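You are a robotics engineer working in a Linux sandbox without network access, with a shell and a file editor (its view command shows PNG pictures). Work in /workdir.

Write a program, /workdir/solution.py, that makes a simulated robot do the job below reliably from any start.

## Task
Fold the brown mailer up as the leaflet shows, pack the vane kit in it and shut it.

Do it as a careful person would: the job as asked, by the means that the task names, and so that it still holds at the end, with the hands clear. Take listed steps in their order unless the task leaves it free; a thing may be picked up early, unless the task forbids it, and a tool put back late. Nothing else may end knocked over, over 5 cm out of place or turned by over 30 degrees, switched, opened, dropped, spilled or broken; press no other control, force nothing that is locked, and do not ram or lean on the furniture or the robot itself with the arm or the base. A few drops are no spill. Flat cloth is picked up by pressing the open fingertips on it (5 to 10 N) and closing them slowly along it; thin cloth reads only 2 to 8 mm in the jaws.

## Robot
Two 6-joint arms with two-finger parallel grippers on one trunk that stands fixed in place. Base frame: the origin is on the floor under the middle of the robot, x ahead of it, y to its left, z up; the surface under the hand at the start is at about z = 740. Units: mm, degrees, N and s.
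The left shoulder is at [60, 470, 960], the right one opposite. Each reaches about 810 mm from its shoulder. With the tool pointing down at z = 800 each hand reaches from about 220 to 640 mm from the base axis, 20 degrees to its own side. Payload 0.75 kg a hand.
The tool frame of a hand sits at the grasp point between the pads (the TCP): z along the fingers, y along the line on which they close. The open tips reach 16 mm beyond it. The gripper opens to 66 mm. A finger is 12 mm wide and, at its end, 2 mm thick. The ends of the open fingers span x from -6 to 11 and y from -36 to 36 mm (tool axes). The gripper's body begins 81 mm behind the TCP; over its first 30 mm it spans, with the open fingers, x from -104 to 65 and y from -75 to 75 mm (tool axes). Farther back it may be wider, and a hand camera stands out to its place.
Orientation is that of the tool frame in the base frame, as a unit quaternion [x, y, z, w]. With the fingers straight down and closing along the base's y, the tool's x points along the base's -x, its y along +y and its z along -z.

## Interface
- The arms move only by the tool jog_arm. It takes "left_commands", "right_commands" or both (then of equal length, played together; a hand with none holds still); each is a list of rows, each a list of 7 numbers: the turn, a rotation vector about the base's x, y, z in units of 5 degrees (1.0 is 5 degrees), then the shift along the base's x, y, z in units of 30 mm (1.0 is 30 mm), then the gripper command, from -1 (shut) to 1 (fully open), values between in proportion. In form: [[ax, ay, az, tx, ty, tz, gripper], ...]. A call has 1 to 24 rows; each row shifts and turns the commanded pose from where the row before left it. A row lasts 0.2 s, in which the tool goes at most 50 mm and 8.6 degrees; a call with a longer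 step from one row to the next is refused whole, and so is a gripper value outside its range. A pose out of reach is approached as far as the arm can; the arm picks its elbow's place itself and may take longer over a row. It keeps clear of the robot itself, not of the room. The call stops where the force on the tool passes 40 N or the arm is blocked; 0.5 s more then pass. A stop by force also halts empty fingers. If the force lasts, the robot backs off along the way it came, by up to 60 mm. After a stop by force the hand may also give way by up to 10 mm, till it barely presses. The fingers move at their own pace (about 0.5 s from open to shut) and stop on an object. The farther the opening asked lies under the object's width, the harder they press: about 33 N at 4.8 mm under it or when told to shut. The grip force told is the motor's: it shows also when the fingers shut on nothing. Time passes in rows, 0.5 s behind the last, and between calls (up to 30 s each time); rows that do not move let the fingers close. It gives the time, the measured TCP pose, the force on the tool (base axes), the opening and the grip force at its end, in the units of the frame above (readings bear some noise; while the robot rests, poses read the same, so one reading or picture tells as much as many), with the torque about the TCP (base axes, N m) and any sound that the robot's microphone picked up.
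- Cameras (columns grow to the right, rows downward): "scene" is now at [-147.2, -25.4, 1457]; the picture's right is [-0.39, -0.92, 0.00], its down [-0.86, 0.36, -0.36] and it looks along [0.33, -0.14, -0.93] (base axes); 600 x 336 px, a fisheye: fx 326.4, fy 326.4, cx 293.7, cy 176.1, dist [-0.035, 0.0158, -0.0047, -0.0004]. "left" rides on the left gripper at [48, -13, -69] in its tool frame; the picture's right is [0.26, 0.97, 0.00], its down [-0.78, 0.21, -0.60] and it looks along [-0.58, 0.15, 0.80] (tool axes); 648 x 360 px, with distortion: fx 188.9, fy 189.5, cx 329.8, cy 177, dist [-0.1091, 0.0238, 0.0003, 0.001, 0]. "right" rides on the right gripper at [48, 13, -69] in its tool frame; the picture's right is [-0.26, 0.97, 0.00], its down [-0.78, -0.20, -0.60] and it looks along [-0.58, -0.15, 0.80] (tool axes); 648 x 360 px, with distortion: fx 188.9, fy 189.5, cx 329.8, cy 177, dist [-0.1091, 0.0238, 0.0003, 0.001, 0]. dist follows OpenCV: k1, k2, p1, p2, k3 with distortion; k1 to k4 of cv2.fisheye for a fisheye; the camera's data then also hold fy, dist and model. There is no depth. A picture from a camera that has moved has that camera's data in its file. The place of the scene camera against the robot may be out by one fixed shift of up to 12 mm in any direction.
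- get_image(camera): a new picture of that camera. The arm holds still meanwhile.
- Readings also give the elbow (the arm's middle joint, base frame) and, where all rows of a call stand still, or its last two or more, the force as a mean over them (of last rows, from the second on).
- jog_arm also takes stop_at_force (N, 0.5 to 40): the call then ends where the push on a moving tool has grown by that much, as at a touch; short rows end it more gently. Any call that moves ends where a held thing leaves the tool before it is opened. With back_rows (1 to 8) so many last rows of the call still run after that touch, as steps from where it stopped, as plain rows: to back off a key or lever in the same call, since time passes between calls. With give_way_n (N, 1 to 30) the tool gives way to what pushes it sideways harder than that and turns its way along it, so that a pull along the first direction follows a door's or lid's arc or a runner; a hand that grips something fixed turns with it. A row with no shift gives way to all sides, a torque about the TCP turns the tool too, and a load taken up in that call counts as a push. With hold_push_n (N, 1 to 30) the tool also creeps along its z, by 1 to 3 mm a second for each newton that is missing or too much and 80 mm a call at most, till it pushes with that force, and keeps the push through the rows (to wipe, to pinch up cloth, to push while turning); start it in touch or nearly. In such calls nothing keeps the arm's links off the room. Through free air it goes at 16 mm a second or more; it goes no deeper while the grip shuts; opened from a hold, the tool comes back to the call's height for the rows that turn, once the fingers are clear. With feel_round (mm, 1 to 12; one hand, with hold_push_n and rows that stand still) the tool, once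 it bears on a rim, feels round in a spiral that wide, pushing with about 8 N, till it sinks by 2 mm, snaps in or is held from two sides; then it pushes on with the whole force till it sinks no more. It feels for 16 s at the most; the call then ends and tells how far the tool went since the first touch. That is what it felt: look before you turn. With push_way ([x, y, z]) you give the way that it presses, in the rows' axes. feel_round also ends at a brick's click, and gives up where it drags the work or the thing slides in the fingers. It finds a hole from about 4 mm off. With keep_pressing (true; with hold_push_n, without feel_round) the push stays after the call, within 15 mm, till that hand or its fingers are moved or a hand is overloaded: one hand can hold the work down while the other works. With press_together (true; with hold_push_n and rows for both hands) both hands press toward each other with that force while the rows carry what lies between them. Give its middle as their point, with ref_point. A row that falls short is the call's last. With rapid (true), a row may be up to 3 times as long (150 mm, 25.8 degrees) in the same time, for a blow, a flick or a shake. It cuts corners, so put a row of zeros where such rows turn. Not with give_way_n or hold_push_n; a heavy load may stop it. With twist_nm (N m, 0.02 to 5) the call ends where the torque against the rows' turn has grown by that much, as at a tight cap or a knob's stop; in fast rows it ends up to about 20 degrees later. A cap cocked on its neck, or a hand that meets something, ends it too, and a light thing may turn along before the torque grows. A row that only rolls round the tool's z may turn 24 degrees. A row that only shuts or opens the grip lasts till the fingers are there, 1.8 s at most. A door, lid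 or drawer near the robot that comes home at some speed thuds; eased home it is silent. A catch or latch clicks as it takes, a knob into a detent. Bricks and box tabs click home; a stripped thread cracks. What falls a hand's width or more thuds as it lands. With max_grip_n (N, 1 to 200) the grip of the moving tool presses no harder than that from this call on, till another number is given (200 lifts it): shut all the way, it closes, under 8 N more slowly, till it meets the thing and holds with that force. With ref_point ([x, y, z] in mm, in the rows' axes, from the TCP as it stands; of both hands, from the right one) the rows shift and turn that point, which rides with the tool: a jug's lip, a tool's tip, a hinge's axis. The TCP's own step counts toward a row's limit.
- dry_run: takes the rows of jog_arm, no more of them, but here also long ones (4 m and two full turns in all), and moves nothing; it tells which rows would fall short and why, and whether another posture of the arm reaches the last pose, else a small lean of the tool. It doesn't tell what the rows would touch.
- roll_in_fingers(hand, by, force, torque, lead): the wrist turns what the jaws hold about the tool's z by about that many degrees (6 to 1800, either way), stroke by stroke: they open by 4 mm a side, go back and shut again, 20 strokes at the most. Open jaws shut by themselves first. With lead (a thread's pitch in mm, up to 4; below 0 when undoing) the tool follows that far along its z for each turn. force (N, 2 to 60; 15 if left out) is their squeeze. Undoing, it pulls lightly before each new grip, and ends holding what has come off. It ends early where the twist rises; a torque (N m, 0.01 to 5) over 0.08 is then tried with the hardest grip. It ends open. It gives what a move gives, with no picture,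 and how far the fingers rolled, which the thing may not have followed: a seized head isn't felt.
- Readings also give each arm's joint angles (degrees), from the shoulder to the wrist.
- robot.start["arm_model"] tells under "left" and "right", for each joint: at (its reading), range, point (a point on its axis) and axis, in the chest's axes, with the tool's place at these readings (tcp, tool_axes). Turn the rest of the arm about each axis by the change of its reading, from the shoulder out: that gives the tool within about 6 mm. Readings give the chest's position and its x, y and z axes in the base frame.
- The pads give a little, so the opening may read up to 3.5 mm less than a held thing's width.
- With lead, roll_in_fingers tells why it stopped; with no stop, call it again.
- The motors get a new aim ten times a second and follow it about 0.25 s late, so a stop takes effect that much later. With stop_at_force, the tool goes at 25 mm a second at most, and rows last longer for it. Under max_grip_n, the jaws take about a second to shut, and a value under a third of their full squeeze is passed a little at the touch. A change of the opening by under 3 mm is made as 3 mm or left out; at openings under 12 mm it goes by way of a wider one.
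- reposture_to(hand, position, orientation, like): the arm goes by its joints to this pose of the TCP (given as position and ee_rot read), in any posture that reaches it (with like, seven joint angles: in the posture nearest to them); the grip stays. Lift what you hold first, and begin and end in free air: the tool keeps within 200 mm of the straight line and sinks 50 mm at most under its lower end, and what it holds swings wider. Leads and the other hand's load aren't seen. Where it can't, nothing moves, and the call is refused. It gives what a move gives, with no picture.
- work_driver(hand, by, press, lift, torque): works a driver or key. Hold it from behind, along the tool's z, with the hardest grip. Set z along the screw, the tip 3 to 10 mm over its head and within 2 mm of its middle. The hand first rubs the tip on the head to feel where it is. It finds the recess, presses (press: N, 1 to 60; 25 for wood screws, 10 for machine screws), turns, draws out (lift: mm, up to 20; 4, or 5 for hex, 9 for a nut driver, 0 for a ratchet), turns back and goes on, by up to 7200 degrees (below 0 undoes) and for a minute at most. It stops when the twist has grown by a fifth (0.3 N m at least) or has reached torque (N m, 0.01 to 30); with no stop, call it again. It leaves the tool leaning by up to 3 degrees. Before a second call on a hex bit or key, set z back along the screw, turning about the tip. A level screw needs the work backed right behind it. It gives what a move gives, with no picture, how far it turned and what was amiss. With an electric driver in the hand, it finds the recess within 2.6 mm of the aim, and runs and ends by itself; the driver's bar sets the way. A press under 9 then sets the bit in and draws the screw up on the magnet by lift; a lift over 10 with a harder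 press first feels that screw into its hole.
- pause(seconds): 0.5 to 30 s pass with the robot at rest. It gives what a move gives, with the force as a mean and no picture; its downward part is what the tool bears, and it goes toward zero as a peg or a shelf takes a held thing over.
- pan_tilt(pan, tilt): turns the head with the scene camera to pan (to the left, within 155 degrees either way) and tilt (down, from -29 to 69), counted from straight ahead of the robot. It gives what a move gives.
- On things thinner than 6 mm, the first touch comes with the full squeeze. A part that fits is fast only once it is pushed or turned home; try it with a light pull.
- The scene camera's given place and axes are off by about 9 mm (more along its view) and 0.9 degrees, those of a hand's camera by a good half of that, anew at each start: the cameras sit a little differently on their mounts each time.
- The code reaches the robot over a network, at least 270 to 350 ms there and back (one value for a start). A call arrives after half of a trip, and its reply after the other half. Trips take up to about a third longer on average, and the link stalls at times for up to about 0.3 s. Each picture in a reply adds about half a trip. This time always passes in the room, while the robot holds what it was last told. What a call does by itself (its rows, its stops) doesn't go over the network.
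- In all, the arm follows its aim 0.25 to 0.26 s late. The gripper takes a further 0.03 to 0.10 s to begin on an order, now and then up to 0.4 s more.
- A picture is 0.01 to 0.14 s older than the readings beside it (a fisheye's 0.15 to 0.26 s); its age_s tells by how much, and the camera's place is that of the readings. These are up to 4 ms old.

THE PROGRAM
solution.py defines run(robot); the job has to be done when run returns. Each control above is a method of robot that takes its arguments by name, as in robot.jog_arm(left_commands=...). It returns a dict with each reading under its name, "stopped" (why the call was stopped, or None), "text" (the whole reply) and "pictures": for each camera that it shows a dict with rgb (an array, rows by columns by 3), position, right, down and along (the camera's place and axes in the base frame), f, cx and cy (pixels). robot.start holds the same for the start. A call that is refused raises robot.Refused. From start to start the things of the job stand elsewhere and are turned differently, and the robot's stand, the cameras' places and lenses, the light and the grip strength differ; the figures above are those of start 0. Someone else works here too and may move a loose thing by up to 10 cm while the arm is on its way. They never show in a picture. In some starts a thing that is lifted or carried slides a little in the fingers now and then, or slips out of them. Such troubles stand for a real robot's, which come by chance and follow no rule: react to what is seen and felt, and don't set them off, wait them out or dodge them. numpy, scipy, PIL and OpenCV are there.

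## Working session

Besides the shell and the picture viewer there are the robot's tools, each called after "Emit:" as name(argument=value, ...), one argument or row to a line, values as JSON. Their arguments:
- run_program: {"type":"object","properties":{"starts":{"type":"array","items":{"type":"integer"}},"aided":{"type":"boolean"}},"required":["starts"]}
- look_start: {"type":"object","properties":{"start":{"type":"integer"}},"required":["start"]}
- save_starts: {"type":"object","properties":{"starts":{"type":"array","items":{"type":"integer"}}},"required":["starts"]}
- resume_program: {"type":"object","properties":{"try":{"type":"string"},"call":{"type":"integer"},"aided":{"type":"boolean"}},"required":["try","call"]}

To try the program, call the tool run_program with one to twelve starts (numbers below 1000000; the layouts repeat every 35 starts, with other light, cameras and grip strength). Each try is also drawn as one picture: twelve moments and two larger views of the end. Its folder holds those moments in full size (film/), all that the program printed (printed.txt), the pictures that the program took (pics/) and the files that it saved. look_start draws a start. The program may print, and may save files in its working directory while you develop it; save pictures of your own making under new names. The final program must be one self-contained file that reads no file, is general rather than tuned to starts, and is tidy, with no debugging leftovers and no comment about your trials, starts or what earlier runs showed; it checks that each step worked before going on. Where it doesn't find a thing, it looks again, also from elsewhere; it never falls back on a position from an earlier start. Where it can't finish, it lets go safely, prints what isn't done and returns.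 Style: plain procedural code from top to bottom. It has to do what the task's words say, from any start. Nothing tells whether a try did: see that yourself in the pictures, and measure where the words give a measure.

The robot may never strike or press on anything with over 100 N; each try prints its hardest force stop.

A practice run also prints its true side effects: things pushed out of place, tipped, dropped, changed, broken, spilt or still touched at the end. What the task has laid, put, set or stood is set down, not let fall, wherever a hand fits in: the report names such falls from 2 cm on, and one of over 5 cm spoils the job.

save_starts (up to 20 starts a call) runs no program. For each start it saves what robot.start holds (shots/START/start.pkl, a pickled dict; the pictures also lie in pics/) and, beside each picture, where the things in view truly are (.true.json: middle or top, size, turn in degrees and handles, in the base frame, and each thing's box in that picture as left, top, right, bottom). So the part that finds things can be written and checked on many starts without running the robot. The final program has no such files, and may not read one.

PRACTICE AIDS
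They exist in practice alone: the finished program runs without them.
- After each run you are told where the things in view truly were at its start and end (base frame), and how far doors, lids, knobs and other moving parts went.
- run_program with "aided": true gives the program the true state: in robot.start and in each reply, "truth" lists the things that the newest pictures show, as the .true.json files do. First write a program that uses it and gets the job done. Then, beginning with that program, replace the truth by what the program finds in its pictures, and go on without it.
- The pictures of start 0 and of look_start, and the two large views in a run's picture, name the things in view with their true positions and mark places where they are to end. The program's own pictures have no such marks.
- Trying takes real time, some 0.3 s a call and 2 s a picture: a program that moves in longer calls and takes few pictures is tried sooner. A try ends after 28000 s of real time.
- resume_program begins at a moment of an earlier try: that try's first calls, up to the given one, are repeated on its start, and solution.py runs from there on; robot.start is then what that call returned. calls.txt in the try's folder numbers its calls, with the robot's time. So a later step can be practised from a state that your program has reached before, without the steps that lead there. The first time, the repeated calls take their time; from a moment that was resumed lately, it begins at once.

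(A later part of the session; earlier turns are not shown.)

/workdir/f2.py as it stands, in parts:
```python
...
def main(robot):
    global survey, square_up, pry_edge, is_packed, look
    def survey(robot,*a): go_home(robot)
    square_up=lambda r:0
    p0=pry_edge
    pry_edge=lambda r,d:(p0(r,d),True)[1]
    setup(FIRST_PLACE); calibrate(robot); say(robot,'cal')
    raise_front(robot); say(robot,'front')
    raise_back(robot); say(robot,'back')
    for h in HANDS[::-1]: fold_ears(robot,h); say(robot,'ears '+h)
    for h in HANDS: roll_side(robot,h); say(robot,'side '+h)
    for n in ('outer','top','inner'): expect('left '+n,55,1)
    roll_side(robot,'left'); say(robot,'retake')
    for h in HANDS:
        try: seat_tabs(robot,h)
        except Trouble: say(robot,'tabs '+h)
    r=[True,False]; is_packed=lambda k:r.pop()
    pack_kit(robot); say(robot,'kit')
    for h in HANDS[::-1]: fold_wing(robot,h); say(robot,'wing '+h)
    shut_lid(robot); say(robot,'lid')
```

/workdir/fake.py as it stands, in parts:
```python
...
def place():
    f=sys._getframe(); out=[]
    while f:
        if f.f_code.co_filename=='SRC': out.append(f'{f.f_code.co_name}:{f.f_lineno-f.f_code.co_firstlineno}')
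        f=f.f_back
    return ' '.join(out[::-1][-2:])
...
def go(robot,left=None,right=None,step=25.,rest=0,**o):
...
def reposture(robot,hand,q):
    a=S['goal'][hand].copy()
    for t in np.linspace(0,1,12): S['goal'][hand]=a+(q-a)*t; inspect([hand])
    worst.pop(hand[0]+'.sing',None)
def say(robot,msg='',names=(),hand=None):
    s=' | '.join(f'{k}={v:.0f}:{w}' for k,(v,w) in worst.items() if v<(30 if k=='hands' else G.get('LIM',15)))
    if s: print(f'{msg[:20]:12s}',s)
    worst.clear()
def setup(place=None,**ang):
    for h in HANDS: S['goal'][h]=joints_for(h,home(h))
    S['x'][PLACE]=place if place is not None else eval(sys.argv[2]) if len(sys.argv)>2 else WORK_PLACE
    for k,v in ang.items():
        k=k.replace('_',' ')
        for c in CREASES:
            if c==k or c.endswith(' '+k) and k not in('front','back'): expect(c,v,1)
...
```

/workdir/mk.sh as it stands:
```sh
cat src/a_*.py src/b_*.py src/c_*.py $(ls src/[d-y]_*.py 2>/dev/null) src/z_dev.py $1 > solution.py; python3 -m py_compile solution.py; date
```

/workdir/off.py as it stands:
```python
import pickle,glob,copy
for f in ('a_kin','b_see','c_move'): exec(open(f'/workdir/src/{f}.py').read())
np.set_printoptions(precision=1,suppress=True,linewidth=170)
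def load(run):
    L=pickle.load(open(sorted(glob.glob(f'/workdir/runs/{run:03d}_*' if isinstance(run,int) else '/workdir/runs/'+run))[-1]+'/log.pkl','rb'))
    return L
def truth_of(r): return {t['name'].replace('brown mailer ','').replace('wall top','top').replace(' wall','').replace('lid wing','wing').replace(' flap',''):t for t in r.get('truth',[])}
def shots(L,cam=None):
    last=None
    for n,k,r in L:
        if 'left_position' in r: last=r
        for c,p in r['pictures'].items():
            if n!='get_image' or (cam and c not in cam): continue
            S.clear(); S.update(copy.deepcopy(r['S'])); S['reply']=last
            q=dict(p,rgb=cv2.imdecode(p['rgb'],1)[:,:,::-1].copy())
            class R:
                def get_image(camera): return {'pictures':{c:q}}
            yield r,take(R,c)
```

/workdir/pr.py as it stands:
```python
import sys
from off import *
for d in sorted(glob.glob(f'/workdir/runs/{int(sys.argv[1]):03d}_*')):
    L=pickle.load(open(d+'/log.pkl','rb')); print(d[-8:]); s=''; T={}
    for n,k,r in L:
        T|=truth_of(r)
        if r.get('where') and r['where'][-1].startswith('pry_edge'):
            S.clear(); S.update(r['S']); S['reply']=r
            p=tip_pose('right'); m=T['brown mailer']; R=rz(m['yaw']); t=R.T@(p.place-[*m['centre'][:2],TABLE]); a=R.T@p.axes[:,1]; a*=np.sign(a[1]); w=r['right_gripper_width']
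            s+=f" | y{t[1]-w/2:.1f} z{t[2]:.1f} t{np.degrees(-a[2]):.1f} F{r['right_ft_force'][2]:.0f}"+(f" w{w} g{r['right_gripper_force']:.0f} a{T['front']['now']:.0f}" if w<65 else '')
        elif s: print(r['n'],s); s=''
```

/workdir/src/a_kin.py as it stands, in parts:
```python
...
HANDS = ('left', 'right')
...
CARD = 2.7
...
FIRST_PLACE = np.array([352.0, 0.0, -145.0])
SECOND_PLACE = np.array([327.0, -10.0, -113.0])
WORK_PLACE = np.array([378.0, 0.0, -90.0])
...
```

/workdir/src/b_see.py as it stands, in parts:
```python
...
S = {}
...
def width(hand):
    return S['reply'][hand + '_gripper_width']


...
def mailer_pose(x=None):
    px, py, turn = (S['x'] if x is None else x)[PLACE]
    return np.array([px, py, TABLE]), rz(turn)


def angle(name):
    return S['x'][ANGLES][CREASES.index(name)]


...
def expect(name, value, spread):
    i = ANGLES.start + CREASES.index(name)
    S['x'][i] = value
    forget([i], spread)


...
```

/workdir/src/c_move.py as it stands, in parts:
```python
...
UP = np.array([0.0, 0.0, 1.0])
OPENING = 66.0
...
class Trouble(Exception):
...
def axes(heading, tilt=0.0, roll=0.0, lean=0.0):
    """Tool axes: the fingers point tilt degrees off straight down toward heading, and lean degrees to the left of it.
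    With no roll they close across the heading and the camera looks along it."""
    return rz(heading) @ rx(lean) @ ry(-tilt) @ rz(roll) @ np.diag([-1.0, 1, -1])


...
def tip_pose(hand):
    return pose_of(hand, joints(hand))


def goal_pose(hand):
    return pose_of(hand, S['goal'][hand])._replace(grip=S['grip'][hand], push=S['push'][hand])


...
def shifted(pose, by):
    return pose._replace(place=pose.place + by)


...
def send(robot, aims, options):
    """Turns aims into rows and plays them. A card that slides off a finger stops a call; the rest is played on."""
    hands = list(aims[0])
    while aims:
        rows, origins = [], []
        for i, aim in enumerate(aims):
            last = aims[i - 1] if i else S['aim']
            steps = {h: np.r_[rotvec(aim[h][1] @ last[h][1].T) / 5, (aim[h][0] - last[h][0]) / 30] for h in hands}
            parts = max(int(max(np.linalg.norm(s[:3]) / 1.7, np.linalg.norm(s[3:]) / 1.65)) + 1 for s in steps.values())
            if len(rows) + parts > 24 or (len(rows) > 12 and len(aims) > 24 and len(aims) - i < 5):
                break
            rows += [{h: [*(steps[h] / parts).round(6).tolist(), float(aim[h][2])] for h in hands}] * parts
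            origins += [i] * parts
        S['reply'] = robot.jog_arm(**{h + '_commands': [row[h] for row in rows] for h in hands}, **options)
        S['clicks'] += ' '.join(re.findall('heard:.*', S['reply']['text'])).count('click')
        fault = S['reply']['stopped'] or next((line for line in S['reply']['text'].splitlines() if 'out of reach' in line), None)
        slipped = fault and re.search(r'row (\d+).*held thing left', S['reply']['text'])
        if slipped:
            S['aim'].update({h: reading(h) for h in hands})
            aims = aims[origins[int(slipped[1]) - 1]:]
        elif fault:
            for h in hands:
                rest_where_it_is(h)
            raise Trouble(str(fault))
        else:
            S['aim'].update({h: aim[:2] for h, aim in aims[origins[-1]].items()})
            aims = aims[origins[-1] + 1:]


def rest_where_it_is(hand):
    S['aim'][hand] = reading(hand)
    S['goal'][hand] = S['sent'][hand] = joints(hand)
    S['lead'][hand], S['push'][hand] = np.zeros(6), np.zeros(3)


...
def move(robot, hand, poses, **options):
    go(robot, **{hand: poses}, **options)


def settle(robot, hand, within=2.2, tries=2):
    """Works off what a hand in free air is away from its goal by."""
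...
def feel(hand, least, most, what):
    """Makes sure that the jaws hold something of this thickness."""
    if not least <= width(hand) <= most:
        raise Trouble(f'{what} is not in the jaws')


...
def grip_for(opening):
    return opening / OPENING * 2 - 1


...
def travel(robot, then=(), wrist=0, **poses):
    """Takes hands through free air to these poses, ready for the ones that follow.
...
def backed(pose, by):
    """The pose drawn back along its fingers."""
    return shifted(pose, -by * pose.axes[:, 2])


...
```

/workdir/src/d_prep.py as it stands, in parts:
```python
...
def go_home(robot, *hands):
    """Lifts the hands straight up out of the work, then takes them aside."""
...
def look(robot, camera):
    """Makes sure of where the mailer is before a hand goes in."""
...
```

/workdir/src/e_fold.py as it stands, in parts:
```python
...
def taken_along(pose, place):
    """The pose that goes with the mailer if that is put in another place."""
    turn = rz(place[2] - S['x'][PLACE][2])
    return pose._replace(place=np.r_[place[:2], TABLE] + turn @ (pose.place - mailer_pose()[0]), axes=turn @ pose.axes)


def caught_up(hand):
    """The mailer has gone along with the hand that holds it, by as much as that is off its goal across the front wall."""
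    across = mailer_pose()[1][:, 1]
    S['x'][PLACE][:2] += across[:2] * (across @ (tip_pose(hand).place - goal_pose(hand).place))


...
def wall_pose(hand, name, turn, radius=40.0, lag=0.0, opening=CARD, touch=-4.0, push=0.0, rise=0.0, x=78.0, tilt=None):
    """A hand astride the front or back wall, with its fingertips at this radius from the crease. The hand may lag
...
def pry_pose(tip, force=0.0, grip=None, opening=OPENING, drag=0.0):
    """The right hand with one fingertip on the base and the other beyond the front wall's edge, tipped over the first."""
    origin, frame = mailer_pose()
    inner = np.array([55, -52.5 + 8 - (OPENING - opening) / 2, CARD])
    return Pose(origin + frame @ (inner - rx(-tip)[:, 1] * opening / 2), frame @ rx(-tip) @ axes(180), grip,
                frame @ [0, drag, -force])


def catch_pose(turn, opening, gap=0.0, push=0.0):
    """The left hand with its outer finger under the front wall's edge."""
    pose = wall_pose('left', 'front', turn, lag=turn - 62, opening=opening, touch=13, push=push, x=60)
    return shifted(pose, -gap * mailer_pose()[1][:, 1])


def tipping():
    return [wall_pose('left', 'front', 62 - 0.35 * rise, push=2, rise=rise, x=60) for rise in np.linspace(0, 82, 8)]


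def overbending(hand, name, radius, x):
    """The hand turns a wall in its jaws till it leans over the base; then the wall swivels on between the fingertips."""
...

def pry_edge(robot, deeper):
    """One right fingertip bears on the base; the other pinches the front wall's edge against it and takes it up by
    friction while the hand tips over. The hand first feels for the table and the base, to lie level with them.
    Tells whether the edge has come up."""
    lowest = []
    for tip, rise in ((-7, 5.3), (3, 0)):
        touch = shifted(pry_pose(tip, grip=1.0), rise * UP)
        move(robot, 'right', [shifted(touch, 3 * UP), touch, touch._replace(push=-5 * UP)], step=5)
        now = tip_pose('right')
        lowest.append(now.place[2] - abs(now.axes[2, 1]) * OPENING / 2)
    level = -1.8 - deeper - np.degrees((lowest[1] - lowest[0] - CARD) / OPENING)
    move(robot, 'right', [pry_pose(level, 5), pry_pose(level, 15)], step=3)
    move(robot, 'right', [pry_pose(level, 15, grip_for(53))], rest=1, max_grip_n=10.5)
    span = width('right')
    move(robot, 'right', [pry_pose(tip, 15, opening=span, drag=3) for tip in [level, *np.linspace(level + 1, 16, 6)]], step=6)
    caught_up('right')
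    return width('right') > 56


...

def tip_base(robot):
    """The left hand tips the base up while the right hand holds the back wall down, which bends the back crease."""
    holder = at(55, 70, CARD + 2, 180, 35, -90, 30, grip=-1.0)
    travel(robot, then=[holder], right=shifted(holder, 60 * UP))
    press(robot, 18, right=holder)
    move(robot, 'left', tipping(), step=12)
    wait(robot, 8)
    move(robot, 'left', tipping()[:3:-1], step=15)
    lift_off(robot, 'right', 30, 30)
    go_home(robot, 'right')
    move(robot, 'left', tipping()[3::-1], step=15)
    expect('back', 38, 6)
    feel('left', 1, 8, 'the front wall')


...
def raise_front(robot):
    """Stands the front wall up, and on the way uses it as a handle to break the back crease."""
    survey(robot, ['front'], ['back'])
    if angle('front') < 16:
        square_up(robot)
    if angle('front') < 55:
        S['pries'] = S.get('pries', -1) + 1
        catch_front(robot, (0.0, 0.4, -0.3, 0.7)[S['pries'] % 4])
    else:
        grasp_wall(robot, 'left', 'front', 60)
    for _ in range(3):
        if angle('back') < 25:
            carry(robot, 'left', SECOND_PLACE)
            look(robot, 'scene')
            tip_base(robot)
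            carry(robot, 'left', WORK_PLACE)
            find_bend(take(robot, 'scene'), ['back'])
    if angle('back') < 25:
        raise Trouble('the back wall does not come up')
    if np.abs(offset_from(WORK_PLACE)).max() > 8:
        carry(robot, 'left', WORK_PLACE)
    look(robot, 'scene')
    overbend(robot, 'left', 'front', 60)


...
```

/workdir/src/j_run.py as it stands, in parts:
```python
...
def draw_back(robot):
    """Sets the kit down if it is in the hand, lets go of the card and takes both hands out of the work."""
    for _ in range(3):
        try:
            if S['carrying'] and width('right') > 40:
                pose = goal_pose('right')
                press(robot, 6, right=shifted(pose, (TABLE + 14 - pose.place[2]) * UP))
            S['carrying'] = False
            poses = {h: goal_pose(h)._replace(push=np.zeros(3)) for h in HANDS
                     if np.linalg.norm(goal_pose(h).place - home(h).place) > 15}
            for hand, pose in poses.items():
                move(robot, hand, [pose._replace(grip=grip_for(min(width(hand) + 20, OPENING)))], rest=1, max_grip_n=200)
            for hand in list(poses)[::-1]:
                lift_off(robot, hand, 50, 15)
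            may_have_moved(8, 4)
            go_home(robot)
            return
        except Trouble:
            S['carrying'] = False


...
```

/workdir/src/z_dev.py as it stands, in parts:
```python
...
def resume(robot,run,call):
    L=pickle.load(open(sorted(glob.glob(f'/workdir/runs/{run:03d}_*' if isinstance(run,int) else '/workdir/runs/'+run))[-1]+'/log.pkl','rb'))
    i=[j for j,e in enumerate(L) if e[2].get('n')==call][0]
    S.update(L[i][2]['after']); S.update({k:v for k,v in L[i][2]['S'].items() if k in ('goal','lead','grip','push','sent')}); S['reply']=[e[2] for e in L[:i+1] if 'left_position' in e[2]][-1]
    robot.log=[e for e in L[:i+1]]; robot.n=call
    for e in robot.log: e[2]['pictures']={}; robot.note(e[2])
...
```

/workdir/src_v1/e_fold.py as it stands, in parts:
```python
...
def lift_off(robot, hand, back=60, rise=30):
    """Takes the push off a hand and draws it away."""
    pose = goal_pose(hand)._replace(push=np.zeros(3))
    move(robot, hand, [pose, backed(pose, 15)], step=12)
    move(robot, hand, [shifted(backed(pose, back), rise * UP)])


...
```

```bash
cd /workdir; python3 pr.py 69 | cut -c1-260; python3 sm.py 69_36 88 104 F | cut -c1-220; python3 sm.py 69_47 80 92 F | cut -c1-220;  python3 sm.py 69_44 84 94 F | cut -c1-220; tail -60 runs/054_start3/solution.py
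```

```text
_start36
111  | y-103.9 z1.6 t-6.8 F6 | y-102.5 z2.6 t2.9 F15 | y-102.0 z-0.8 t-2.7 F20 | y-98.3 z-0.6 t-2.9 F23 w60.8 g12 a0 | y-88.5 z8.1 t15.1 F18 w51.6 g0 a0
135  | y-105.1 z2.2 t-6.7 F9 | y-103.8 z3.3 t3.1 F17 | y-103.3 z0.1 t-2.8 F19 | y-98.8 z0.0 t-3.0 F22 w59.2 g9 a0 | y-91.0 z9.0 t15.0 F17 w51.8 g0 a0
170  | y-103.4 z3.2 t-7.1 F17 | y-103.6 z3.6 t2.5 F19 | y-103.1 z0.8 t-2.3 F21 | y-98.7 z0.6 t-2.7 F23 w61.0 g8 a0 | y-91.0 z9.6 t14.9 F18 w54.1 g0 a1
195  | y-104.8 z3.2 t-6.6 F12 w64.3 g0 a0 | y-102.1 z3.9 t2.7 F18 | y-101.5 z0.7 t-2.7 F22 w64.7 g0 a0 | y-99.4 z0.5 t-2.7 F24 w61.0 g9 a0 | y-91.3 z9.8 t15.2 F17 w53.1 g0 a0
219  | y-106.3 z3.0 t-6.5 F10 w64.7 g0 a0 | y-104.3 z3.9 t2.9 F17 w64.9 g0 a0 | y-103.7 z0.8 t-2.5 F21 w64.8 g0 a0 | y-99.5 z0.9 t-2.7 F23 w60.0 g11 a0 | y-90.7 z9.6 t14.8 F18 w52.4 g0 a0
244  | y-106.7 z3.2 t-6.5 F11 | y-104.0 z4.4 t2.9 F18 | y-104.0 z0.9 t-2.7 F26 | y-99.3 z0.8 t-2.8 F23 w60.0 g9 a0 | y-90.8 z9.9 t15.0 F16 w52.0 g0 a0
268  | y-106.7 z3.2 t-6.6 F13 w64.3 g0 a0 | y-103.5 z4.2 t2.7 F20 | y-103.3 z0.9 t-2.6 F24 | y-98.9 z0.8 t-2.8 F27 w61.2 g9 a0 | y-91.6 z10.1 t15.1 F17 w54.1 g0 a0
293  | y-107.1 z3.1 t-6.7 F13 | y-104.5 z3.9 t2.6 F17 | y-103.8 z0.7 t-2.8 F26 w64.9 g0 a0 | y-98.7 z0.7 t-2.9 F24 w59.0 g8 a0 | y-94.8 z9.9 t15.1 F18 w53.6 g0 a1
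317  | y-107.0 z3.3 t-6.5 F10 w64.8 g0 a0 | y-102.6 z3.7 t2.4 F17 | y-102.6 z0.8 t-2.2 F20 | y-99.5 z0.9 t-2.5 F23 w61.6 g8 a0 | y-89.7 z9.6 t14.7 F18 w52.2 g0 a0
341  | y-105.9 z3.5 t-6.7 F9 w64.7 g0 a0 | y-103.5 z4.1 t2.4 F19 | y-103.1 z1.0 t-2.7 F23 w64.5 g0 a0 | y-99.2 z1.1 t-2.8 F25 w60.0 g10 a0 | y-89.8 z10.1 t14.9 F18 w51.5 g0 a1
_start44
110  | y-108.6 z3.1 t-6.7 F8 | y-106.9 z3.2 t2.7 F18 | y-107.1 z0.7 t-2.0 F22 | y-103.2 z0.3 t-2.3 F26 w61.8 g9 a0 | y-92.4 z8.9 t14.7 F19 w52.0 g0 a0
134  | y-112.2 z3.5 t-6.6 F10 w64.4 g0 a-0 | y-110.3 z4.2 t2.8 F17 w64.6 g0 a0 | y-110.5 z1.1 t-2.4 F22 w64.6 g0 a0 | y-103.3 z1.0 t-2.6 F25 w58.0 g8 a0 | y-97.1 z9.9 t15.1 F16 w52.0 g0 a0
158  | y-110.6 z4.2 t-6.9 F13 w64.8 g0 a0 | y-109.6 z4.4 t2.6 F16 | y-109.5 z1.7 t-1.7 F22 | y-104.0 z1.4 t-2.1 F25 w60.8 g9 a0 | y-94.2 z10.1 t14.8 F19 w52.0 g0 a0
183  | y-110.2 z3.7 t-6.7 F12 | y-108.8 z4.5 t2.8 F19 | y-108.6 z1.3 t-2.7 F24 w64.6 g0 a0 | y-104.2 z1.3 t-2.7 F24 w58.0 g10 a0 | y-97.1 z10.2 t15.3 F17 w52.8 g0 a0
215  | y-109.7 z3.9 t-7.0 F11 | y-108.5 z4.4 t2.6 F18 | y-108.1 z1.2 t-2.6 F22 | y-104.6 z1.2 t-2.7 F28 w61.6 g10 a0 | y-101.8 z11.1 t15.2 F16 w60.4 g9 a22
_start47
100  | y-101.6 z-1.5 t-6.8 F4 | y-101.5 z4.2 t3.1 F16 | y-101.6 z-1.7 t-6.7 F22 | y-96.1 z-1.4 t-6.9 F27 w60.4 g10 a0 | y-87.8 z9.4 t14.8 F19 w52.4 g0 a0
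126  | y-102.2 z-1.5 t-7.0 F3 w64.8 g0 a0 | y-101.6 z4.2 t2.9 F19 w64.4 g0 a0 | y-103.0 z-2.0 t-7.6 F24 | y-95.5 z-1.7 t-8.0 F28 w58.3 g9 a0 | y-90.2 z9.7 t15.1 F17 w53.2 g0 a0
160  | y-100.0 z-1.5 t-7.1 F4 | y-100.7 z4.1 t2.7 F18 | y-100.1 z-1.2 t-6.4 F23 | y-95.7 z-1.3 t-6.9 F23 w61.9 g10 a0 | y-85.2 z9.1 t14.6 F15 w52.1 g0 a0
184  | y-102.6 z-1.1 t-6.9 F3 w64.8 g0 a0 | y-102.7 z4.1 t2.8 F19 | y-102.6 z-1.5 t-7.0 F22 | y-96.8 z-1.3 t-7.7 F25 w58.9 g9 a0 | y-88.6 z9.5 t14.7 F17 w51.9 g0 a1
209  | y-99.4 z-1.4 t-7.3 F6 w64.8 g0 a0 | y-100.3 z4.1 t2.7 F15 | y-100.1 z-1.4 t-6.8 F23 | y-96.5 z-1.5 t-7.5 F24 w61.0 g8 a0 | y-88.0 z9.5 t14.8 F16 w53.2 g0 a0
233  | y-101.8 z-1.1 t-7.1 F2 w64.8 g0 a0 | y-102.1 z4.4 t3.0 F16 w64.8 g0 a0 | y-102.1 z-1.3 t-7.0 F25 | y-96.7 z-1.2 t-7.2 F29 w59.5 g8 a0 | y-89.0 z9.6 t14.8 F18 w52.4 g0 a0
257  | y-101.1 z-1.3 t-7.1 F9 | y-102.0 z4.3 t2.6 F17 w64.8 g0 a0 | y-101.9 z-0.9 t-6.6 F23 | y-96.0 z-1.0 t-7.0 F28 w59.5 g10 a0 | y-88.5 z9.2 t14.5 F17 w52.2 g0 a0
281  | y-101.4 z-1.1 t-7.1 F6 | y-101.2 z4.2 t2.7 F18 | y-101.1 z-1.4 t-7.0 F20 | y-96.1 z-1.3 t-7.4 F24 w60.0 g8 a0 | y-88.2 z9.3 t14.8 F19 w52.4 g0 a0
314  | y-101.9 z-1.0 t-7.1 F5 | y-101.8 z4.3 t2.6 F19 | y-101.8 z-1.2 t-6.5 F23 | y-96.5 z-1.1 t-7.1 F25 w60.4 g8 a0 | y-89.5 z9.3 t14.9 F20 w54.0 g0 a1
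339  | y-101.4 z-1.2 t-7.0 F7 | y-100.9 z4.1 t3.0 F18 | y-101.2 z-1.0 t-6.8 F23 | y-96.0 z-1.1 t-7.3 F26 w60.2 g9 a0 | y-88.6 z9.2 t14.9 F19 w53.2 g0 a1
== 069_start36
88 get_ready:8 calibrate:6 F0 M343,-7,-143 left est[349.8 -7.1 -143.2] F0 0.94
89 get_ready:8 calibrate:6 F0 M343,-7,-143 right est[349.8 -7.1 -143.1] F0 0.95 >raise_front ()
90 survey:2 go_home:5 F0 M343,-7,-143 l[-150 -84 127] lag[0 -1 -3] F[0 -1 -2] w65.8 r[29 156 126] lag[0 -1 -4] F[0 1 -3] w65.6 
91 go_home:6 travel:10 F0 M343,-7,-143 l[-130 -162 267] lag[0 -3 4] F[-2 4 1] w65.8 
92 travel:11 reposture:3 F0 M343,-7,-143 
93 go_home:6 travel:10 F0 M343,-7,-143 r[110 158 263] lag[2 0 1] F[-4 -1 0] w65.6 
94 travel:11 reposture:3 F0 M343,-7,-143 
95 go_home:6 travel:13 F0 M343,-7,-143 l[-173 -268 226] lag[2 -2 -4] F[1 0 -2] w65.8 r[200 230 225] lag[2 -1 -5] F[0 0 -2] w65.6 
96 raise_front:2 survey:6 F0 M343,-7,-143 scene est[349.4 -6.9 -143.1] F3 0.96 0.96
97 square_up:4 survey:6 F0 M343,-7,-143 scene est[348.9 -7.1 -143.1] F3 0.96
98 travel:11 reposture:3 F0 M343,-7,-143 
99 catch_front:5 travel:13 F0 M343,-7,-143 l[-99 -108 50] lag[1 -1 -1] F[1 -4 1] w39.8 
100 catch_front:7 travel:13 F0 M343,-7,-143 r[58 -78 60] lag[3 0 -3] F[6 4 0] w65.6 
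101 catch_front:8 look:3 F0 M343,-7,-143 left est[350. -6.6 -142.9] F1 0.95
102 catch_front:10 look:3 F0 M343,-7,-143 right est[349.8 -10.8 -142.9] F0 0.96
103 raise_front:7 catch_front:11 F0 M343,-7,-143 r[56 -78 11] lag[1 0 -3] F[5 3 0] w65.6 
104 catch_front:12 settle:8 F0 M343,-7,-143 r[54 -77 13] lag[-1 0 0] F[2 1 -2] w65.6 
== 069_start47
80 survey:2 go_home:5 F0 M343,-2,-141 l[-148 -85 126] lag[3 -3 -4] F[0 -1 -3] w65.9 r[35 154 127] lag[1 0 -3] F[1 -1 -2] w65.7 
81 go_home:6 travel:10 F0 M343,-2,-141 l[-130 -157 265] lag[1 1 2] F[-1 4 0] w65.9 
82 travel:11 reposture:3 F0 M343,-2,-141 
83 go_home:6 travel:10 F0 M343,-2,-141 r[113 155 265] lag[0 0 3] F[-5 0 0] w65.7 
84 travel:11 reposture:3 F0 M343,-2,-141 
85 go_home:6 travel:13 F0 M343,-2,-141 l[-175 -266 227] lag[1 -2 -3] F[-1 0 -3] w65.9 r[206 225 228] lag[2 -1 -2] F[1 -1 -2] w65.7 
86 raise_front:2 survey:6 F0 M343,-2,-141 scene est[352.3 -6.4 -141.9] F3 0.96 0.96
87 square_up:4 survey:6 F0 M343,-2,-141 scene est[351.9 -6.5 -141.8] F3 0.96
88 travel:11 reposture:3 F0 M343,-2,-141 
89 catch_front:5 travel:13 F0 M343,-2,-141 l[-99 -110 51] lag[1 -3 0] F[0 0 2] w40.1 
90 catch_front:7 travel:13 F0 M343,-2,-141 r[55 -79 58] lag[0 -1 -4] F[6 4 0] w65.7 
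91 catch_front:8 look:3 F0 M343,-2,-141 left est[354.1 -4.1 -142.1] F2 0.94
92 catch_front:10 look:3 F0 M343,-2,-141 right est[352.3 -7.4 -142.2] F2 0.95
== 069_start44
84 calibrate:3 travel:13 F0 M349,-3,-144 l[-66 -129 89] lag[0 0 -1] F[-1 1 2] w66.0 r[97 99 91] lag[1 0 1] F[4 -1 1] w66.0 
85 get_ready:8 calibrate:6 F0 M349,-3,-144 left est[351. -4.2 -144.6] F0 0.94
86 get_ready:8 calibrate:6 F0 M349,-3,-144 right est[350.9 -3.3 -144.7] F0 0.89
87 calibrate:3 travel:13 F0 M349,-3,-144 l[-144 -86 108] lag[1 -1 -2] F[0 0 -2] w66.0 r[30 160 109] lag[1 0 -1] F[4 0 1] w66.0 
88 get_ready:8 calibrate:6 F0 M349,-3,-144 left est[350.8 -3.6 -144.6] F0 0.96
89 get_ready:8 calibrate:6 F0 M349,-3,-144 right est[350.9 -3.2 -144.6] F-0 0.95 >raise_front ()
90 survey:2 go_home:5 F0 M349,-3,-144 l[-145 -84 128] lag[0 0 -2] F[0 0 -3] w66.0 r[29 160 127] lag[1 0 -3] F[0 0 -3] w66.0 
91 go_home:6 travel:10 F0 M349,-3,-144 l[-123 -160 265] lag[0 -1 2] F[-1 4 0] w66.0 
92 travel:11 reposture:3 F0 M349,-3,-144 
93 go_home:6 travel:10 F0 M349,-3,-144 r[108 164 263] lag[1 1 1] F[-4 -1 0] w66.0 
94 travel:11 reposture:3 F0 M349,-3,-144 
    def save(s):
        s.log[-1][2]['after']=copy.deepcopy({a:b for a,b in S.items() if a!='reply'})
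        pickle.dump(s.log,open('log.pkl','wb'))
np.set_printoptions(precision=1,suppress=True,linewidth=170)
def resume(robot,run,call):
    L=pickle.load(open(sorted(glob.glob(f'/workdir/runs/{run:03d}_*' if isinstance(run,int) else '/workdir/runs/'+run))[-1]+'/log.pkl','rb'))
    i=[j for j,e in enumerate(L) if e[2].get('n')==call][0]
    S['lying']='base'; S.update(L[i][2]['after']); S.update({k:v for k,v in L[i][2]['S'].items() if k in ('aim','goal','lead','grip','push','sent')}); S['reply']=[e[2] for e in L[:i+1] if 'left_position' in e[2]][-1]
    robot.log=[e for e in L[:i+1]]; robot.n=call
    for e in robot.log: e[2]['pictures']={}
def local(hand):
    o,R=mailer_pose(); return R.T@(tip_pose(hand)[0]-o)
def say(robot,msg='',names=(),hand=None):
    T=robot.truth; m=T.get('brown mailer')
    s=f'[{robot.n}] {msg} '+' '.join(f"{n}={T[n]['now']:.0f}" for n in names if n in T)
    if m: s+=" M%.0f,%.0f,%.0f,%.0f"%(*m['centre'][:2],m['yaw'],m['tilt'])
    if hand: s+=f" tip{local(hand)} lag{mailer_pose()[1].T@(tip_pose(hand)[0]-goal_pose(hand)[0])} F{S['reply'][hand+'_ft_force']}"
    print(s)
def run(robot):
    robot=Log(robot)
    try: main(robot)
    except Trouble as e: print('TROUBLE',e)
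    finally: robot.save()
def cheat(robot):
    for n in CREASES:
        if n in robot.truth: expect(n,robot.truth[n]['now'],1.0)
def main(robot):
    start_state(robot); S['x'][PLACE]=WORK_PLACE
    go_home(robot); survey(robot); calibrate(robot); go_home(robot)
    clear_table(robot); square_up(robot,FIRST_PLACE); calibrate(robot); go_home(robot); survey(robot)
    say(robot,f"ready {S['x'][PLACE]}")
    rng=np.random.default_rng(int(abs(robot.start['left_position'][0])*10))
    combos=[(G,d,dr) for G in (5,7.5,10) for d in (-0.6,0,0.6) for dr in (0,4)]; rng.shuffle(combos)
    out=[]
    for G,deeper,drag in combos:
        if np.abs(S['x'][PLACE]-FIRST_PLACE).max()>18:
            go_home(robot); square_up(robot,FIRST_PLACE)
        travel(robot, then=[pry_pose(0), pry_pose(30)], right=shifted(pry_pose(0, grip=1.0), 50 * UP))
        may_have_moved(4, 2); track(take(robot,'right')); f0=robot.truth['front']['now']
        move(robot,'right',[shifted(pry_pose(-7), 15 * UP)]); settle(robot,'right')
        lowest = []
        for tip, rise in ((-7, 5.3), (3, 0)):
            touch = shifted(pry_pose(tip), rise * UP)
            move(robot, 'right', [shifted(touch, 3 * UP), touch, touch._replace(push=-5 * UP)], step=5)
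            now = tip_pose('right'); lowest.append(now.place[2] - abs(now.axes[2, 1]) * OPENING / 2)
        level = -2.1 - deeper - np.degrees((lowest[1] - lowest[0] - CARD) / OPENING)
        move(robot, 'right', [pry_pose(level, 5), pry_pose(level, 15)], step=3)
        def rel():
            m=robot.truth['brown mailer']; p=tip_pose('right'); R=rz(m['yaw']); w=S['reply']['right_gripper_width']
            t=R.T@(p.place-[*m['centre'][:2],TABLE]); a=R.T@p.axes[:,1]; a*=np.sign(a[1])
            return f"{w:.1f}/{robot.truth['front']['now']:.1f}/{np.degrees(-a[2]):.1f}"
        s=f"G{G} d{deeper} dr{drag} f0={f0} lv{level:.1f} {rel()} T{mailer_pose()[1][:,0]@S['reply']['right_torque']:.2f} F{S['reply']['right_ft_force'][2]:.0f}"
        move(robot, 'right', [pry_pose(level, 15, grip_for(53))], rest=1, max_grip_n=G); s+=' | '+rel()+f" g{S['reply']['right_gripper_force']}"
        for tips in ([level+0.3],[level+1.5,level+3],[level+5,level+7]):
            move(robot, 'right', [pry_pose(t, 15, opening=61, drag=drag) for t in tips], step=6); s+=' | '+rel()
        print(s)
        move(robot,'right',[pry_pose(level+4,3,1.0,64),shifted(pry_pose(0),10*UP)],rest=1,max_grip_n=200)
        if robot.truth['front']['now']>0.6:
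            p=shifted(pry_pose(0),mailer_pose()[1]@[0,10,0])
            move(robot,'right',[shifted(p,10*UP),p,p._replace(push=-10*UP)],step=8); S['reply']=robot.pause(seconds=6); move(robot,'right',[shifted(p,15*UP)])
```

```bash
cd /workdir; cp -r src src_v2; python3 - <<'E'
import re
p='src/e_fold.py'; s=open(p).read()
a=s.index('def catch_pose'); b=s.index('def tipping')
s=s[:a]+'''# the front wall's turn; how far up the left outer finger its edge lies; opening; push inward and upward
CATCH = ((8, 3, 40, 5, 0), (16, 3, 40, 6, 3), (26, 4, 34, 5, 4), (38, 8, 24, 3, 3), (50, 11, 14, 2, 1), (62, 13, CARD, 0, -4))


def catch_pose(turn, touch, opening, inward=0, upward=0, gap=0):
    """The left hand with its outer finger under the front wall's edge, or a gap short of it."""
    frame = mailer_pose()[1]
    pose = wall_pose('left', 'front', turn, 53 - touch, turn - 62, opening, touch, x=60)
    return shifted(pose, -gap * frame[:, 1])._replace(push=frame @ [0, inward, upward])


'''+s[b:]
a=s.index('def pry_edge'); b=s.index('def tip_base')
s=s[:a]+'''def pry_edge(robot):
    """One right fingertip bears on the base; the other pinches the front wall's edge against it and takes it up a little
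    by friction. The hand first feels for the table and the base, to lie level with them."""
    lowest = []
    for tip, rise in ((-7, 5.3), (3, 0)):
        touch = shifted(pry_pose(tip, grip=1.0), rise * UP)
        move(robot, 'right', [shifted(touch, 3 * UP), touch, touch._replace(push=-5 * UP)], step=5)
        now = tip_pose('right')
        lowest.append(now.place[2] - abs(now.axes[2, 1]) * OPENING / 2)
    level = np.clip(-2.0 - np.degrees((lowest[1] - lowest[0] - CARD) / OPENING), -4, -1)
    move(robot, 'right', [pry_pose(level, 5), pry_pose(level, 15)], step=3)
    move(robot, 'right', [pry_pose(level, 15, grip_for(53))], rest=1, max_grip_n=10.5)
    caught_up('right')
    return [pry_pose(level + tip, 15, opening=width('right'), drag=3) for tip in (0.3, 1.5, 4, 7.5)]


def catch_front(robot):
    """The left outer finger slips under the edge that the right hand has pried up, and lifts the wall into its jaws."""
    later = [taken_along(p, SECOND_PLACE) for p in tipping()]
    later += [taken_along(p, WORK_PLACE) for p in overbending('left', 'front', 40, 60)]
    first = max(angle('front'), 8), 3, 40
    travel(robot, then=later, left=backed(catch_pose(*first, gap=11), 55))
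    travel(robot, then=[pry_pose(0), pry_pose(30)], right=shifted(pry_pose(0, grip=1.0), 60 * UP))
    look(robot, 'left')
    look(robot, 'right')
    go(robot, left=[shifted(catch_pose(*first, gap=11), 4 * UP)], right=[shifted(pry_pose(-7), 15 * UP)], step=15)
    settle(robot, 'left')
    settle(robot, 'right')
    move(robot, 'left', [catch_pose(*first, gap=11, upward=-1)], step=4)
    prying = pry_edge(robot)
    go(robot, left=[goal_pose('left')] * len(prying) + [catch_pose(*CATCH[0])], right=prying, step=6, rest=1)
    move(robot, 'right', [pry_pose(8, 15, 1.0)], rest=1, max_grip_n=200)
    for row in CATCH[1:]:
        move(robot, 'left', [catch_pose(*row)], step=5)
    feel('left', 1, 8, 'the front wall')
    expect('front', 62, 3)
    lift_off(robot, 'right', 60, 20)
    go_home(robot, 'right')


'''+s[b:]
s=s.replace("""        S['pries'] = S.get('pries', -1) + 1
        catch_front(robot, (0.0, 0.4, -0.3, 0.7)[S['pries'] % 4])""","""        catch_front(robot)""")
open(p,'w').write(s)

p='src/c_move.py'; s=open(p).read()
s=s.replace("""            for h in hands:
                rest_where_it_is(h)
            raise Trouble(str(fault))""","""            for h in HANDS:
                rest_where_it_is(h)
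            raise Trouble(str(fault))""")
open(p,'w').write(s)

p='src/z_dev.py'; s=open(p).read()
s=s.replace("def local(hand):","""def auto_resume(robot,*runs):
    best=[]
    for run in runs:
        for d in glob.glob(f'/workdir/runs/{run:03d}_*'):
            for e in pickle.load(open(d+'/log.pkl','rb'))[1:]:
                if 'left_position' in e[2] and e[0]!='get_image':
                    best.append((sum(np.abs(np.subtract(e[2][k],robot.start[k])).sum() for k in ('left_position','right_position','time_s')),-run,d.split('/')[-1],e[2]['n']))
    print('resumed',min(best)); resume(robot,*min(best)[2:])
def local(hand):""")
open(p,'w').write(s)
E
cat > e24.py <<'E'
def main(robot):
    auto_resume(robot,69)
    survey(robot,['front'],['back'])
    catch_front(robot)
E
sh mk.sh e24.py; cat fake.py f2.py; grep -n "stop\|halt" -i runs/069_start44/calls.txt | head -5; python3 - <<'E'
import pickle
L=pickle.load(open('/workdir/runs/069_start44/log.pkl','rb'))
for n,k,r in L:
    if r.get('stopped'): print(r['n'],r['text'][:700]); print()
E
```

```text
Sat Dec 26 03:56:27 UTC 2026
"""python3 fake.py eN.py [x0]: plays main() on a perfect robot, and lists the tightest spots per function."""
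import sys,glob
from clear import *
import clear
G=clear.__dict__
for f in sorted(glob.glob('/workdir/src/[d-y]_*.py')): exec(compile(open(f).read(),'SRC','exec'),G)
exec(open(sys.argv[1]).read(),G)
globals().update({k:v for k,v in G.items() if k not in globals()})
worst={}
def place():
    f=sys._getframe(); out=[]
    while f:
        if f.f_code.co_filename=='SRC': out.append(f'{f.f_code.co_name}:{f.f_lineno-f.f_code.co_firstlineno}')
        f=f.f_back
    return ' '.join(out[::-1][-2:])
def note(k,v,what=''):
    if v<worst.get(k,(1e9,))[0]: worst[k]=(v,what+'@'+place())
def inspect(moving):
    C={h:cloud(goal_pose(h),S['grip'][h]) for h in HANDS}
    M=mailer_cloud(dict(zip(CREASES,S['x'][ANGLES])),4.)
    M={n:v for n,v in M.items() if v[:,2].max()>746}
    g=gaps({k:v[::2] for k,v in C['left'].items()},C['right'],40) if np.linalg.norm(goal_pose('left').place-goal_pose('right').place)<350 else []
    if g: note('hands',g[0][0],g[0][1]+'/'+g[0][2])
    for h in moving:
        q=S['goal'][h]; p,_=forward(h,q)
        note(h[0]+'.joint',min(175-abs(q[3]),175-abs(q[5]),126-q[4],q[4]+105,3*(70-q[1]),2*(q[2]-2)),str(q.round().astype(int)))
        note(h[0]+'.sing',abs(q[4])*1.5)
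        for k,v in C[h].items():
            note(h[0]+'.chest',chest(v)+15,k)
            if k not in('tip','finger'): note(h[0]+'.table',v[:,2].min()-742+5,k)
        g=gaps({k:v[::2] for k,v in C[h].items() if k not in('tip','finger')},M,20)
        if g: note(h[0]+'.box',g[0][0]+5,g[0][1]+'/'+g[0][2])
def go(robot,left=None,right=None,step=25.,rest=0,**o):
    paths={h:[goal_pose(h)]+list(p) for h,p in zip(HANDS,(left,right)) if p}
    for i in range(1,max(len(p) for p in paths.values())):
        legs={h:(p[min(i,len(p))-1],p[min(i,len(p)-1)]) for h,p in paths.items()}
        n=1+int(max(max(np.linalg.norm(b.place-a.place)/20,np.linalg.norm(rotvec(b.axes@a.axes.T))/8) for a,b in legs.values()))
        for t in np.arange(1,n+1)/n:
            for h,(a,b) in legs.items():
                want=between(a,b,t); S['goal'][h]=joints_for(h,want,S['goal'][h]); S['push'][h]=b.push
                if np.linalg.norm(goal_pose(h).place-want.place)>1: note(h[0]+'.reach',-1)
                if b.grip is not None: S['grip'][h]=b.grip if a.grip is None else a.grip+(b.grip-a.grip)*t
            inspect(paths)
    S['reply']=dict(S['reply'])
    for h in paths: S['reply'][h+'_gripper_force']=0; S['reply'][h+'_ft_force']=-S['push'][h]*1.8; S['reply'][h+'_gripper_width']=max(33*(1+S['grip'][h]),G.get('WIDTH',0))
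def reposture(robot,hand,q):
    a=S['goal'][hand].copy()
    for t in np.linspace(0,1,12): S['goal'][hand]=a+(q-a)*t; inspect([hand])
    worst.pop(hand[0]+'.sing',None)
def say(robot,msg='',names=(),hand=None):
    s=' | '.join(f'{k}={v:.0f}:{w}' for k,(v,w) in worst.items() if v<(30 if k=='hands' else G.get('LIM',15)))
    if s: print(f'{msg[:20]:12s}',s)
    worst.clear()
def setup(place=None,**ang):
    for h in HANDS: S['goal'][h]=joints_for(h,home(h))
    S['x'][PLACE]=place if place is not None else eval(sys.argv[2]) if len(sys.argv)>2 else WORK_PLACE
    for k,v in ang.items():
        k=k.replace('_',' ')
        for c in CREASES:
            if c==k or c.endswith(' '+k) and k not in('front','back'): expect(c,v,1)
nop=lambda *a,**k: 1.0
class R:
    truth={}; n=0
    def __getattr__(s,n): return lambda **k: S['reply']
G.update(setup=setup,local=nop,look_for_kit=lambda r:np.array([476,-335,-155.]),find_kit=lambda *a:np.array([476,-335,-155.]),find_mount=nop,go=go,reposture=reposture,say=say,take=nop,track=nop,find_bend=nop,feel=nop,bear_down=nop,settle=nop,joints=lambda h:S['goal'][h],print=lambda *a:0,show=print)
G['main'](R()); say(None,'end')
WIDTH=2.5
def main(robot):
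    global survey, square_up, pry_edge, is_packed, look
    def survey(robot,*a): go_home(robot)
    square_up=lambda r:0
    p0=pry_edge
    pry_edge=lambda r,d:(p0(r,d),True)[1]
    setup(FIRST_PLACE); calibrate(robot); say(robot,'cal')
    raise_front(robot); say(robot,'front')
    raise_back(robot); say(robot,'back')
    for h in HANDS[::-1]: fold_ears(robot,h); say(robot,'ears '+h)
    for h in HANDS: roll_side(robot,h); say(robot,'side '+h)
    for n in ('outer','top','inner'): expect('left '+n,55,1)
    roll_side(robot,'left'); say(robot,'retake')
    for h in HANDS:
        try: seat_tabs(robot,h)
        except Trouble: say(robot,'tabs '+h)
    r=[True,False]; is_packed=lambda k:r.pop()
    pack_kit(robot); say(robot,'kit')
    for h in HANDS[::-1]: fold_wing(robot,h); say(robot,'wing '+h)
    shut_lid(robot); say(robot,'lid')
288 time_s: 627.2
left_position: [331.8, 41.9, 786.2]
left_ee_rot: [0.698, 0.636, -0.235, 0.231]
left_ft_force: [-1.5, 3.7, 4.5]
left_torque: [0.09, 0.12, -0.06]
left_gripper_width: 1.8
left_gripper_force: 32.2
left_joint angles: [47.5, 34.7, 0.0, 105.4, 69.3, 28.4, -107.6]
left_elbow: [209.0, 307.9, 1173.0]
right_position: [306.2, -143.7, 776.9]
right_ee_rot: [0.678, -0.636, -0.251, -0.271]
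right_ft_force: [2.2, -1.4, 5.4]
right_torque: [-0.07, -0.21, -0.12]
right_gripper_width: 40.4
right_gripper_force: 0.6
right_joint angles: [37.6, 27.6, 0.0, 129.3, 100.9, 33.3, -149.9]
right_elbow: [211.9, -352.9, 1198.0]
right joints allow a turn about the tool's z of: [320.0, -20.0]
chest position: [-0.3,
```

```bash
cd /workdir; python3 - <<'E'
p='src/j_run.py'; s=open(p).read()
s=s.replace("""    for _ in range(3):
        try:
            if S['carrying']""","""    trail = dict(S['trail'])
    for _ in range(3):
        try:
            if S['carrying']""").replace("""            go_home(robot)
            return
""","""            go_home(robot)
            for hand in HANDS:
                reposture(robot, hand, S['goal'][hand])
            S['trail'] = trail
            return
""")
open(p,'w').write(s)
E
cat > f4.py <<'E'
WIDTH=2.5
def main(robot):
    global survey, square_up, pry_edge, is_packed, look, width
    def survey(robot,*a): go_home(robot)
    square_up=lambda r:0
    setup(FIRST_PLACE); width=lambda h:61
    catch_front(robot); say(robot,'front')
E
python3 fake.py f4.py; sh mk.sh e24.py
```

```text
front        l.table=13:cam@catch_front:12 | r.chest=6:rail@catch_front:13 pry_edge:6
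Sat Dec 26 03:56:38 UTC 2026
```

Emit:
resume_program(
  try="069_start36",
  call=95,
  aided=true,
)

```text
start 36: the program ran to its end; ended at 221 s after 21 calls; force stops 0; side effects: vk box is still touched; picture: runs/070_start36/film.png
truly, at the start (base frame, mm): brown mailer middle [231.0, 85.0, 741.0], turned -90.0 degrees; vane kit middle [334.0, -221.0, 753.0], turned -3.0 degrees; brown mailer inside top [235.0, 85.0, 743.0], turned -90.0 degrees; brown mailer right back ear middle [310.0, -22.0, 741.0], turned to 0.0 degrees (shut 90.0, open 0.0); brown mailer right inner wall middle [232.0, -89.0, 741.0], turned to 0.0 degrees (shut 90.0, open 0.0); brown mailer right lid wing middle [389.0, -10.0, 741.0], turned to 0.0 degrees (shut 90.0, open 0.0); brown mailer right wall top middle [232.0, -60.0, 741.0], turned to 0.0 degrees (shut 90.0, open 0.0); brown mailer right outer wall middle [232.0, -30.0, 741.0], turned to -0.0 degrees (shut 90.0, open 0.0); brown mailer back wall middle [310.0, 86.0, 741.0], turned to -0.0 degrees (shut 90.0, open 0.0); brown mailer left back ear middle [308.0, 194.0, 741.0], turned to 0.0 degrees (shut 90.0, open 0.0); brown mailer lid middle [388.0, 86.0, 741.0], turned to -0.0 degrees (shut 90.0, open 0.0); brown mailer left lid wing middle [388.0, 182.0, 741.0], turned to 0.0 degrees (shut 90.0, open 0.0); brown mailer left outer wall middle [231.0, 200.0, 741.0], turned to -0.0 degrees (shut 90.0, open 0.0); brown mailer left wall top middle [230.0, 230.0, 741.0], turned to 0.0 degrees (shut 90.0, open 0.0); brown mailer tuck flap middle [461.0, 87.0, 741.0], turned to -0.0 degrees (shut 90.0, open 0.0); brown mailer left inner wall middle [230.0, 259.0, 741.0], turned to 0.0 degrees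 (shut 90.0, open 0.0)
truly, at the end (base frame, mm): brown mailer middle [344.0, -18.0, 741.0], turned -146.0 degrees; vane kit middle [464.0, -327.0, 753.0], turned -25.0 degrees; brown mailer inside top [347.0, -22.0, 743.0], turned -146.0 degrees; brown mailer right front ear middle [212.0, -14.0, 742.0], turned to 0.1 degrees (shut 90.0, open 0.0); brown mailer front wall middle [300.0, 47.0, 741.0], turned to 0.0 degrees (shut 90.0, open 0.0); brown mailer left front ear middle [390.0, 106.0, 742.0], turned to 0.0 degrees (shut 90.0, open 0.0); brown mailer right outer wall middle [249.0, -83.0, 742.0], turned to 0.1 degrees (shut 90.0, open 0.0); brown mailer left outer wall middle [440.0, 46.0, 742.0], turned to 0.3 degrees (shut 90.0, open 0.0); brown mailer right wall top middle [224.0, -99.0, 742.0], turned to 0.0 degrees (shut 90.0, open 0.0); brown mailer left wall top middle [464.0, 63.0, 742.0], turned to -0.1 degrees (shut 90.0, open 0.0); brown mailer right inner wall middle [200.0, -116.0, 742.0], turned to 0.0 degrees (shut 90.0, open 0.0); brown mailer left inner wall middle [489.0, 79.0, 742.0], turned to 0.1 degrees (shut 90.0, open 0.0); brown mailer right back ear middle [299.0, -143.0, 742.0], turned to 0.3 degrees (shut 90.0, open 0.0); brown mailer back wall middle [389.0, -84.0, 742.0], turned to -0.0 degrees (shut 90.0, open 0.0); brown mailer left back ear middle [477.0, -22.0, 742.0], turned to 0.1 degrees (shut 90.0, open 0.0); brown mailer right lid wing middle [353.0, -202.0, 742.0], turned to 0.3 degrees (shut 90.0, open 0.0)
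truly, parts that move: brown mailer right back ear turns from 90 (shut) to 0 (open) degrees: 0 at the start, 0 to 0.3 on the way, 0.3 at the end; brown mailer right inner wall turns from 90 (shut) to 0 (open) degrees: 0 at the start, 0 to 0 on the way, 0 at the end; brown mailer right lid wing turns from 90 (shut) to 0 (open) degrees: 0 at the start, 0 to 0.3 on the way, 0.3 at the end; brown mailer right wall top turns from 90 (shut) to 0 (open) degrees: 0 at the start, 0 to 0 on the way, 0 at the end; brown mailer right outer wall turns from 90 (shut) to 0 (open) degrees: -0 at the start, -0 to 0.1 on the way, 0.1 at the end; brown mailer back wall turns from 90 (shut) to 0 (open) degrees: -0 at the start, -0.1 to -0 on the way, -0 at the end; brown mailer left back ear turns from 90 (shut) to 0 (open) degrees: 0 at the start, 0 to 0.1 on the way, 0.1 at the end; brown mailer lid turns from 90 (shut) to 0 (open) degrees: -0 at the start, -0 to 0.1 on the way, 0 at the end
resumed (np.float64(5.599999999999881), -69, '069_start36', 95)
TROUBLE the front wall is not in the jaws
```

```bash
cd /workdir; python3 sm.py 70 96 120 F | cut -c1-220; cat ov.py | head -40; ls runs/070_start36/film
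```

```text
== 070_start36
96 survey:6 F0 M342,-8,-141 scene est[348.1 -8.7 -141. ] F4 0.96 0.96
97 travel:11 reposture:3 F0 M342,-8,-141 
98 catch_front:5 travel:13 F0 M342,-8,-141 l[-99 -115 46] lag[1 0 -1] F[2 -4 3] w39.8 
99 catch_front:6 travel:13 F0 M342,-8,-141 r[58 -78 60] lag[3 0 -3] F[6 4 1] w65.6 
100 catch_front:7 look:3 F0 M342,-8,-141 left est[348.9 -9.4 -140.9] F-0 0.95
101 catch_front:8 look:3 F0 M342,-8,-141 right est[349.2 -12.2 -140.9] F-1 0.96
102 catch_front:9 F0 M342,-8,-141 l[-60 -97 16] lag[0 0 -2] F[1 -3 3] w39.8 r[56 -78 12] lag[1 -1 -1] F[6 3 1] w65.6 
103 catch_front:10 settle:8 F0 M342,-8,-141 l[-60 -97 16] lag[0 0 -2] F[-1 1 -2] w39.8 
104 catch_front:10 settle:8 F0 M342,-8,-141 l[-60 -96 16] lag[0 1 -2] F[-1 3 -3] w39.8 
105 catch_front:12 F0 M342,-8,-141 l[-59 -97 15] lag[1 0 1] F[1 -3 3] w39.8 
106 catch_front:13 pry_edge:6 F0 M342,-8,-141 r[55 -79 2] lag[0 -1 -2] F[4 2 17] w64.8 
107 catch_front:13 pry_edge:6 F0 M342,-8,-141 r[56 -78 3] lag[1 0 -1] F[-1 -1 18] w65.9 
108 catch_front:13 pry_edge:10 F0 M342,-8,-141 r[56 -77 0] lag[1 0 -2] F[3 2 20] w65.6 
109 catch_front:13 pry_edge:11 F0 M340,-7,-141 r[55 -77 0] lag[0 0 -2] F[4 3 22] w60.5 
110 catch_front:14 F9 M342,-11,-142 l[-61 -84 14] lag[-1 2 0] F[-1 -9 3] w40.7 r[55 -74 4] lag[0 3 -1] F[-4 -4 18] w60.2 
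111 catch_front:15 F7 M343,-14,-143 r[56 -76 6] lag[1 2 -1] F[-4 -2 18] w65.8 
112 catch_front:17 F13 M344,-15,-144 l[-62 -80 22] lag[-2 5 0] F[-1 -2 -7] w40.5 
113 catch_front:17 F0 M344,-18,-146 l[-61 -76 36] lag[-1 8 8] F[0 -1 -2] w33.7 
114 catch_front:17 F0 M344,-18,-146 l[-60 -75 38] lag[0 6 6] F[0 0 -3] w23.6 
115 catch_front:17 F0 M344,-18,-146 l[-60 -73 39] lag[0 3 5] F[0 -1 -2] w13.9 
116 catch_front:17 F0 M344,-18,-146 l[-60 -74 31] lag[0 -3 -5] F[1 -4 2] w0.0 
import sys
from off import *
L=load(int(sys.argv[1])); ns=[int(a) for a in sys.argv[2].split(',')]; ims=[]
for r,pic in shots(L):
    if r['n'] in ns:
        im=cv2.imdecode(r['pictures'][pic['name']]['rgb'],1); k=2 if len(ns)<3 else 1
        im=cv2.resize(im,None,fx=k,fy=k,interpolation=cv2.INTER_CUBIC)
        for x,col in ((S['x'],(0,0,255)),(r['after']['x'],(0,200,0))):
            for u in silhouette(pic,x)[2]: cv2.circle(im,tuple(np.round((u+.5)*k-.5).astype(int).tolist()),k-1,col,-1)
        M=np.zeros((360*k,648*k,3),np.uint8); M[:im.shape[0],:im.shape[1]]=im; ims.append(M)
if len(ims)>2:
    ims+=[ims[0]*0]*(len(ims)%2); ims=[np.hstack(ims[i:i+2]) for i in range(0,len(ims),2)]
cv2.imwrite('v/m.png',np.vstack(ims))
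00_0s.png
01_16s.png
02_29s.png
03_50s.png
04_71s.png
05_90s.png
06_100s.png
07_121s.png
08_147s.png
09_178s.png
10_191s.png
11_221s.png
```

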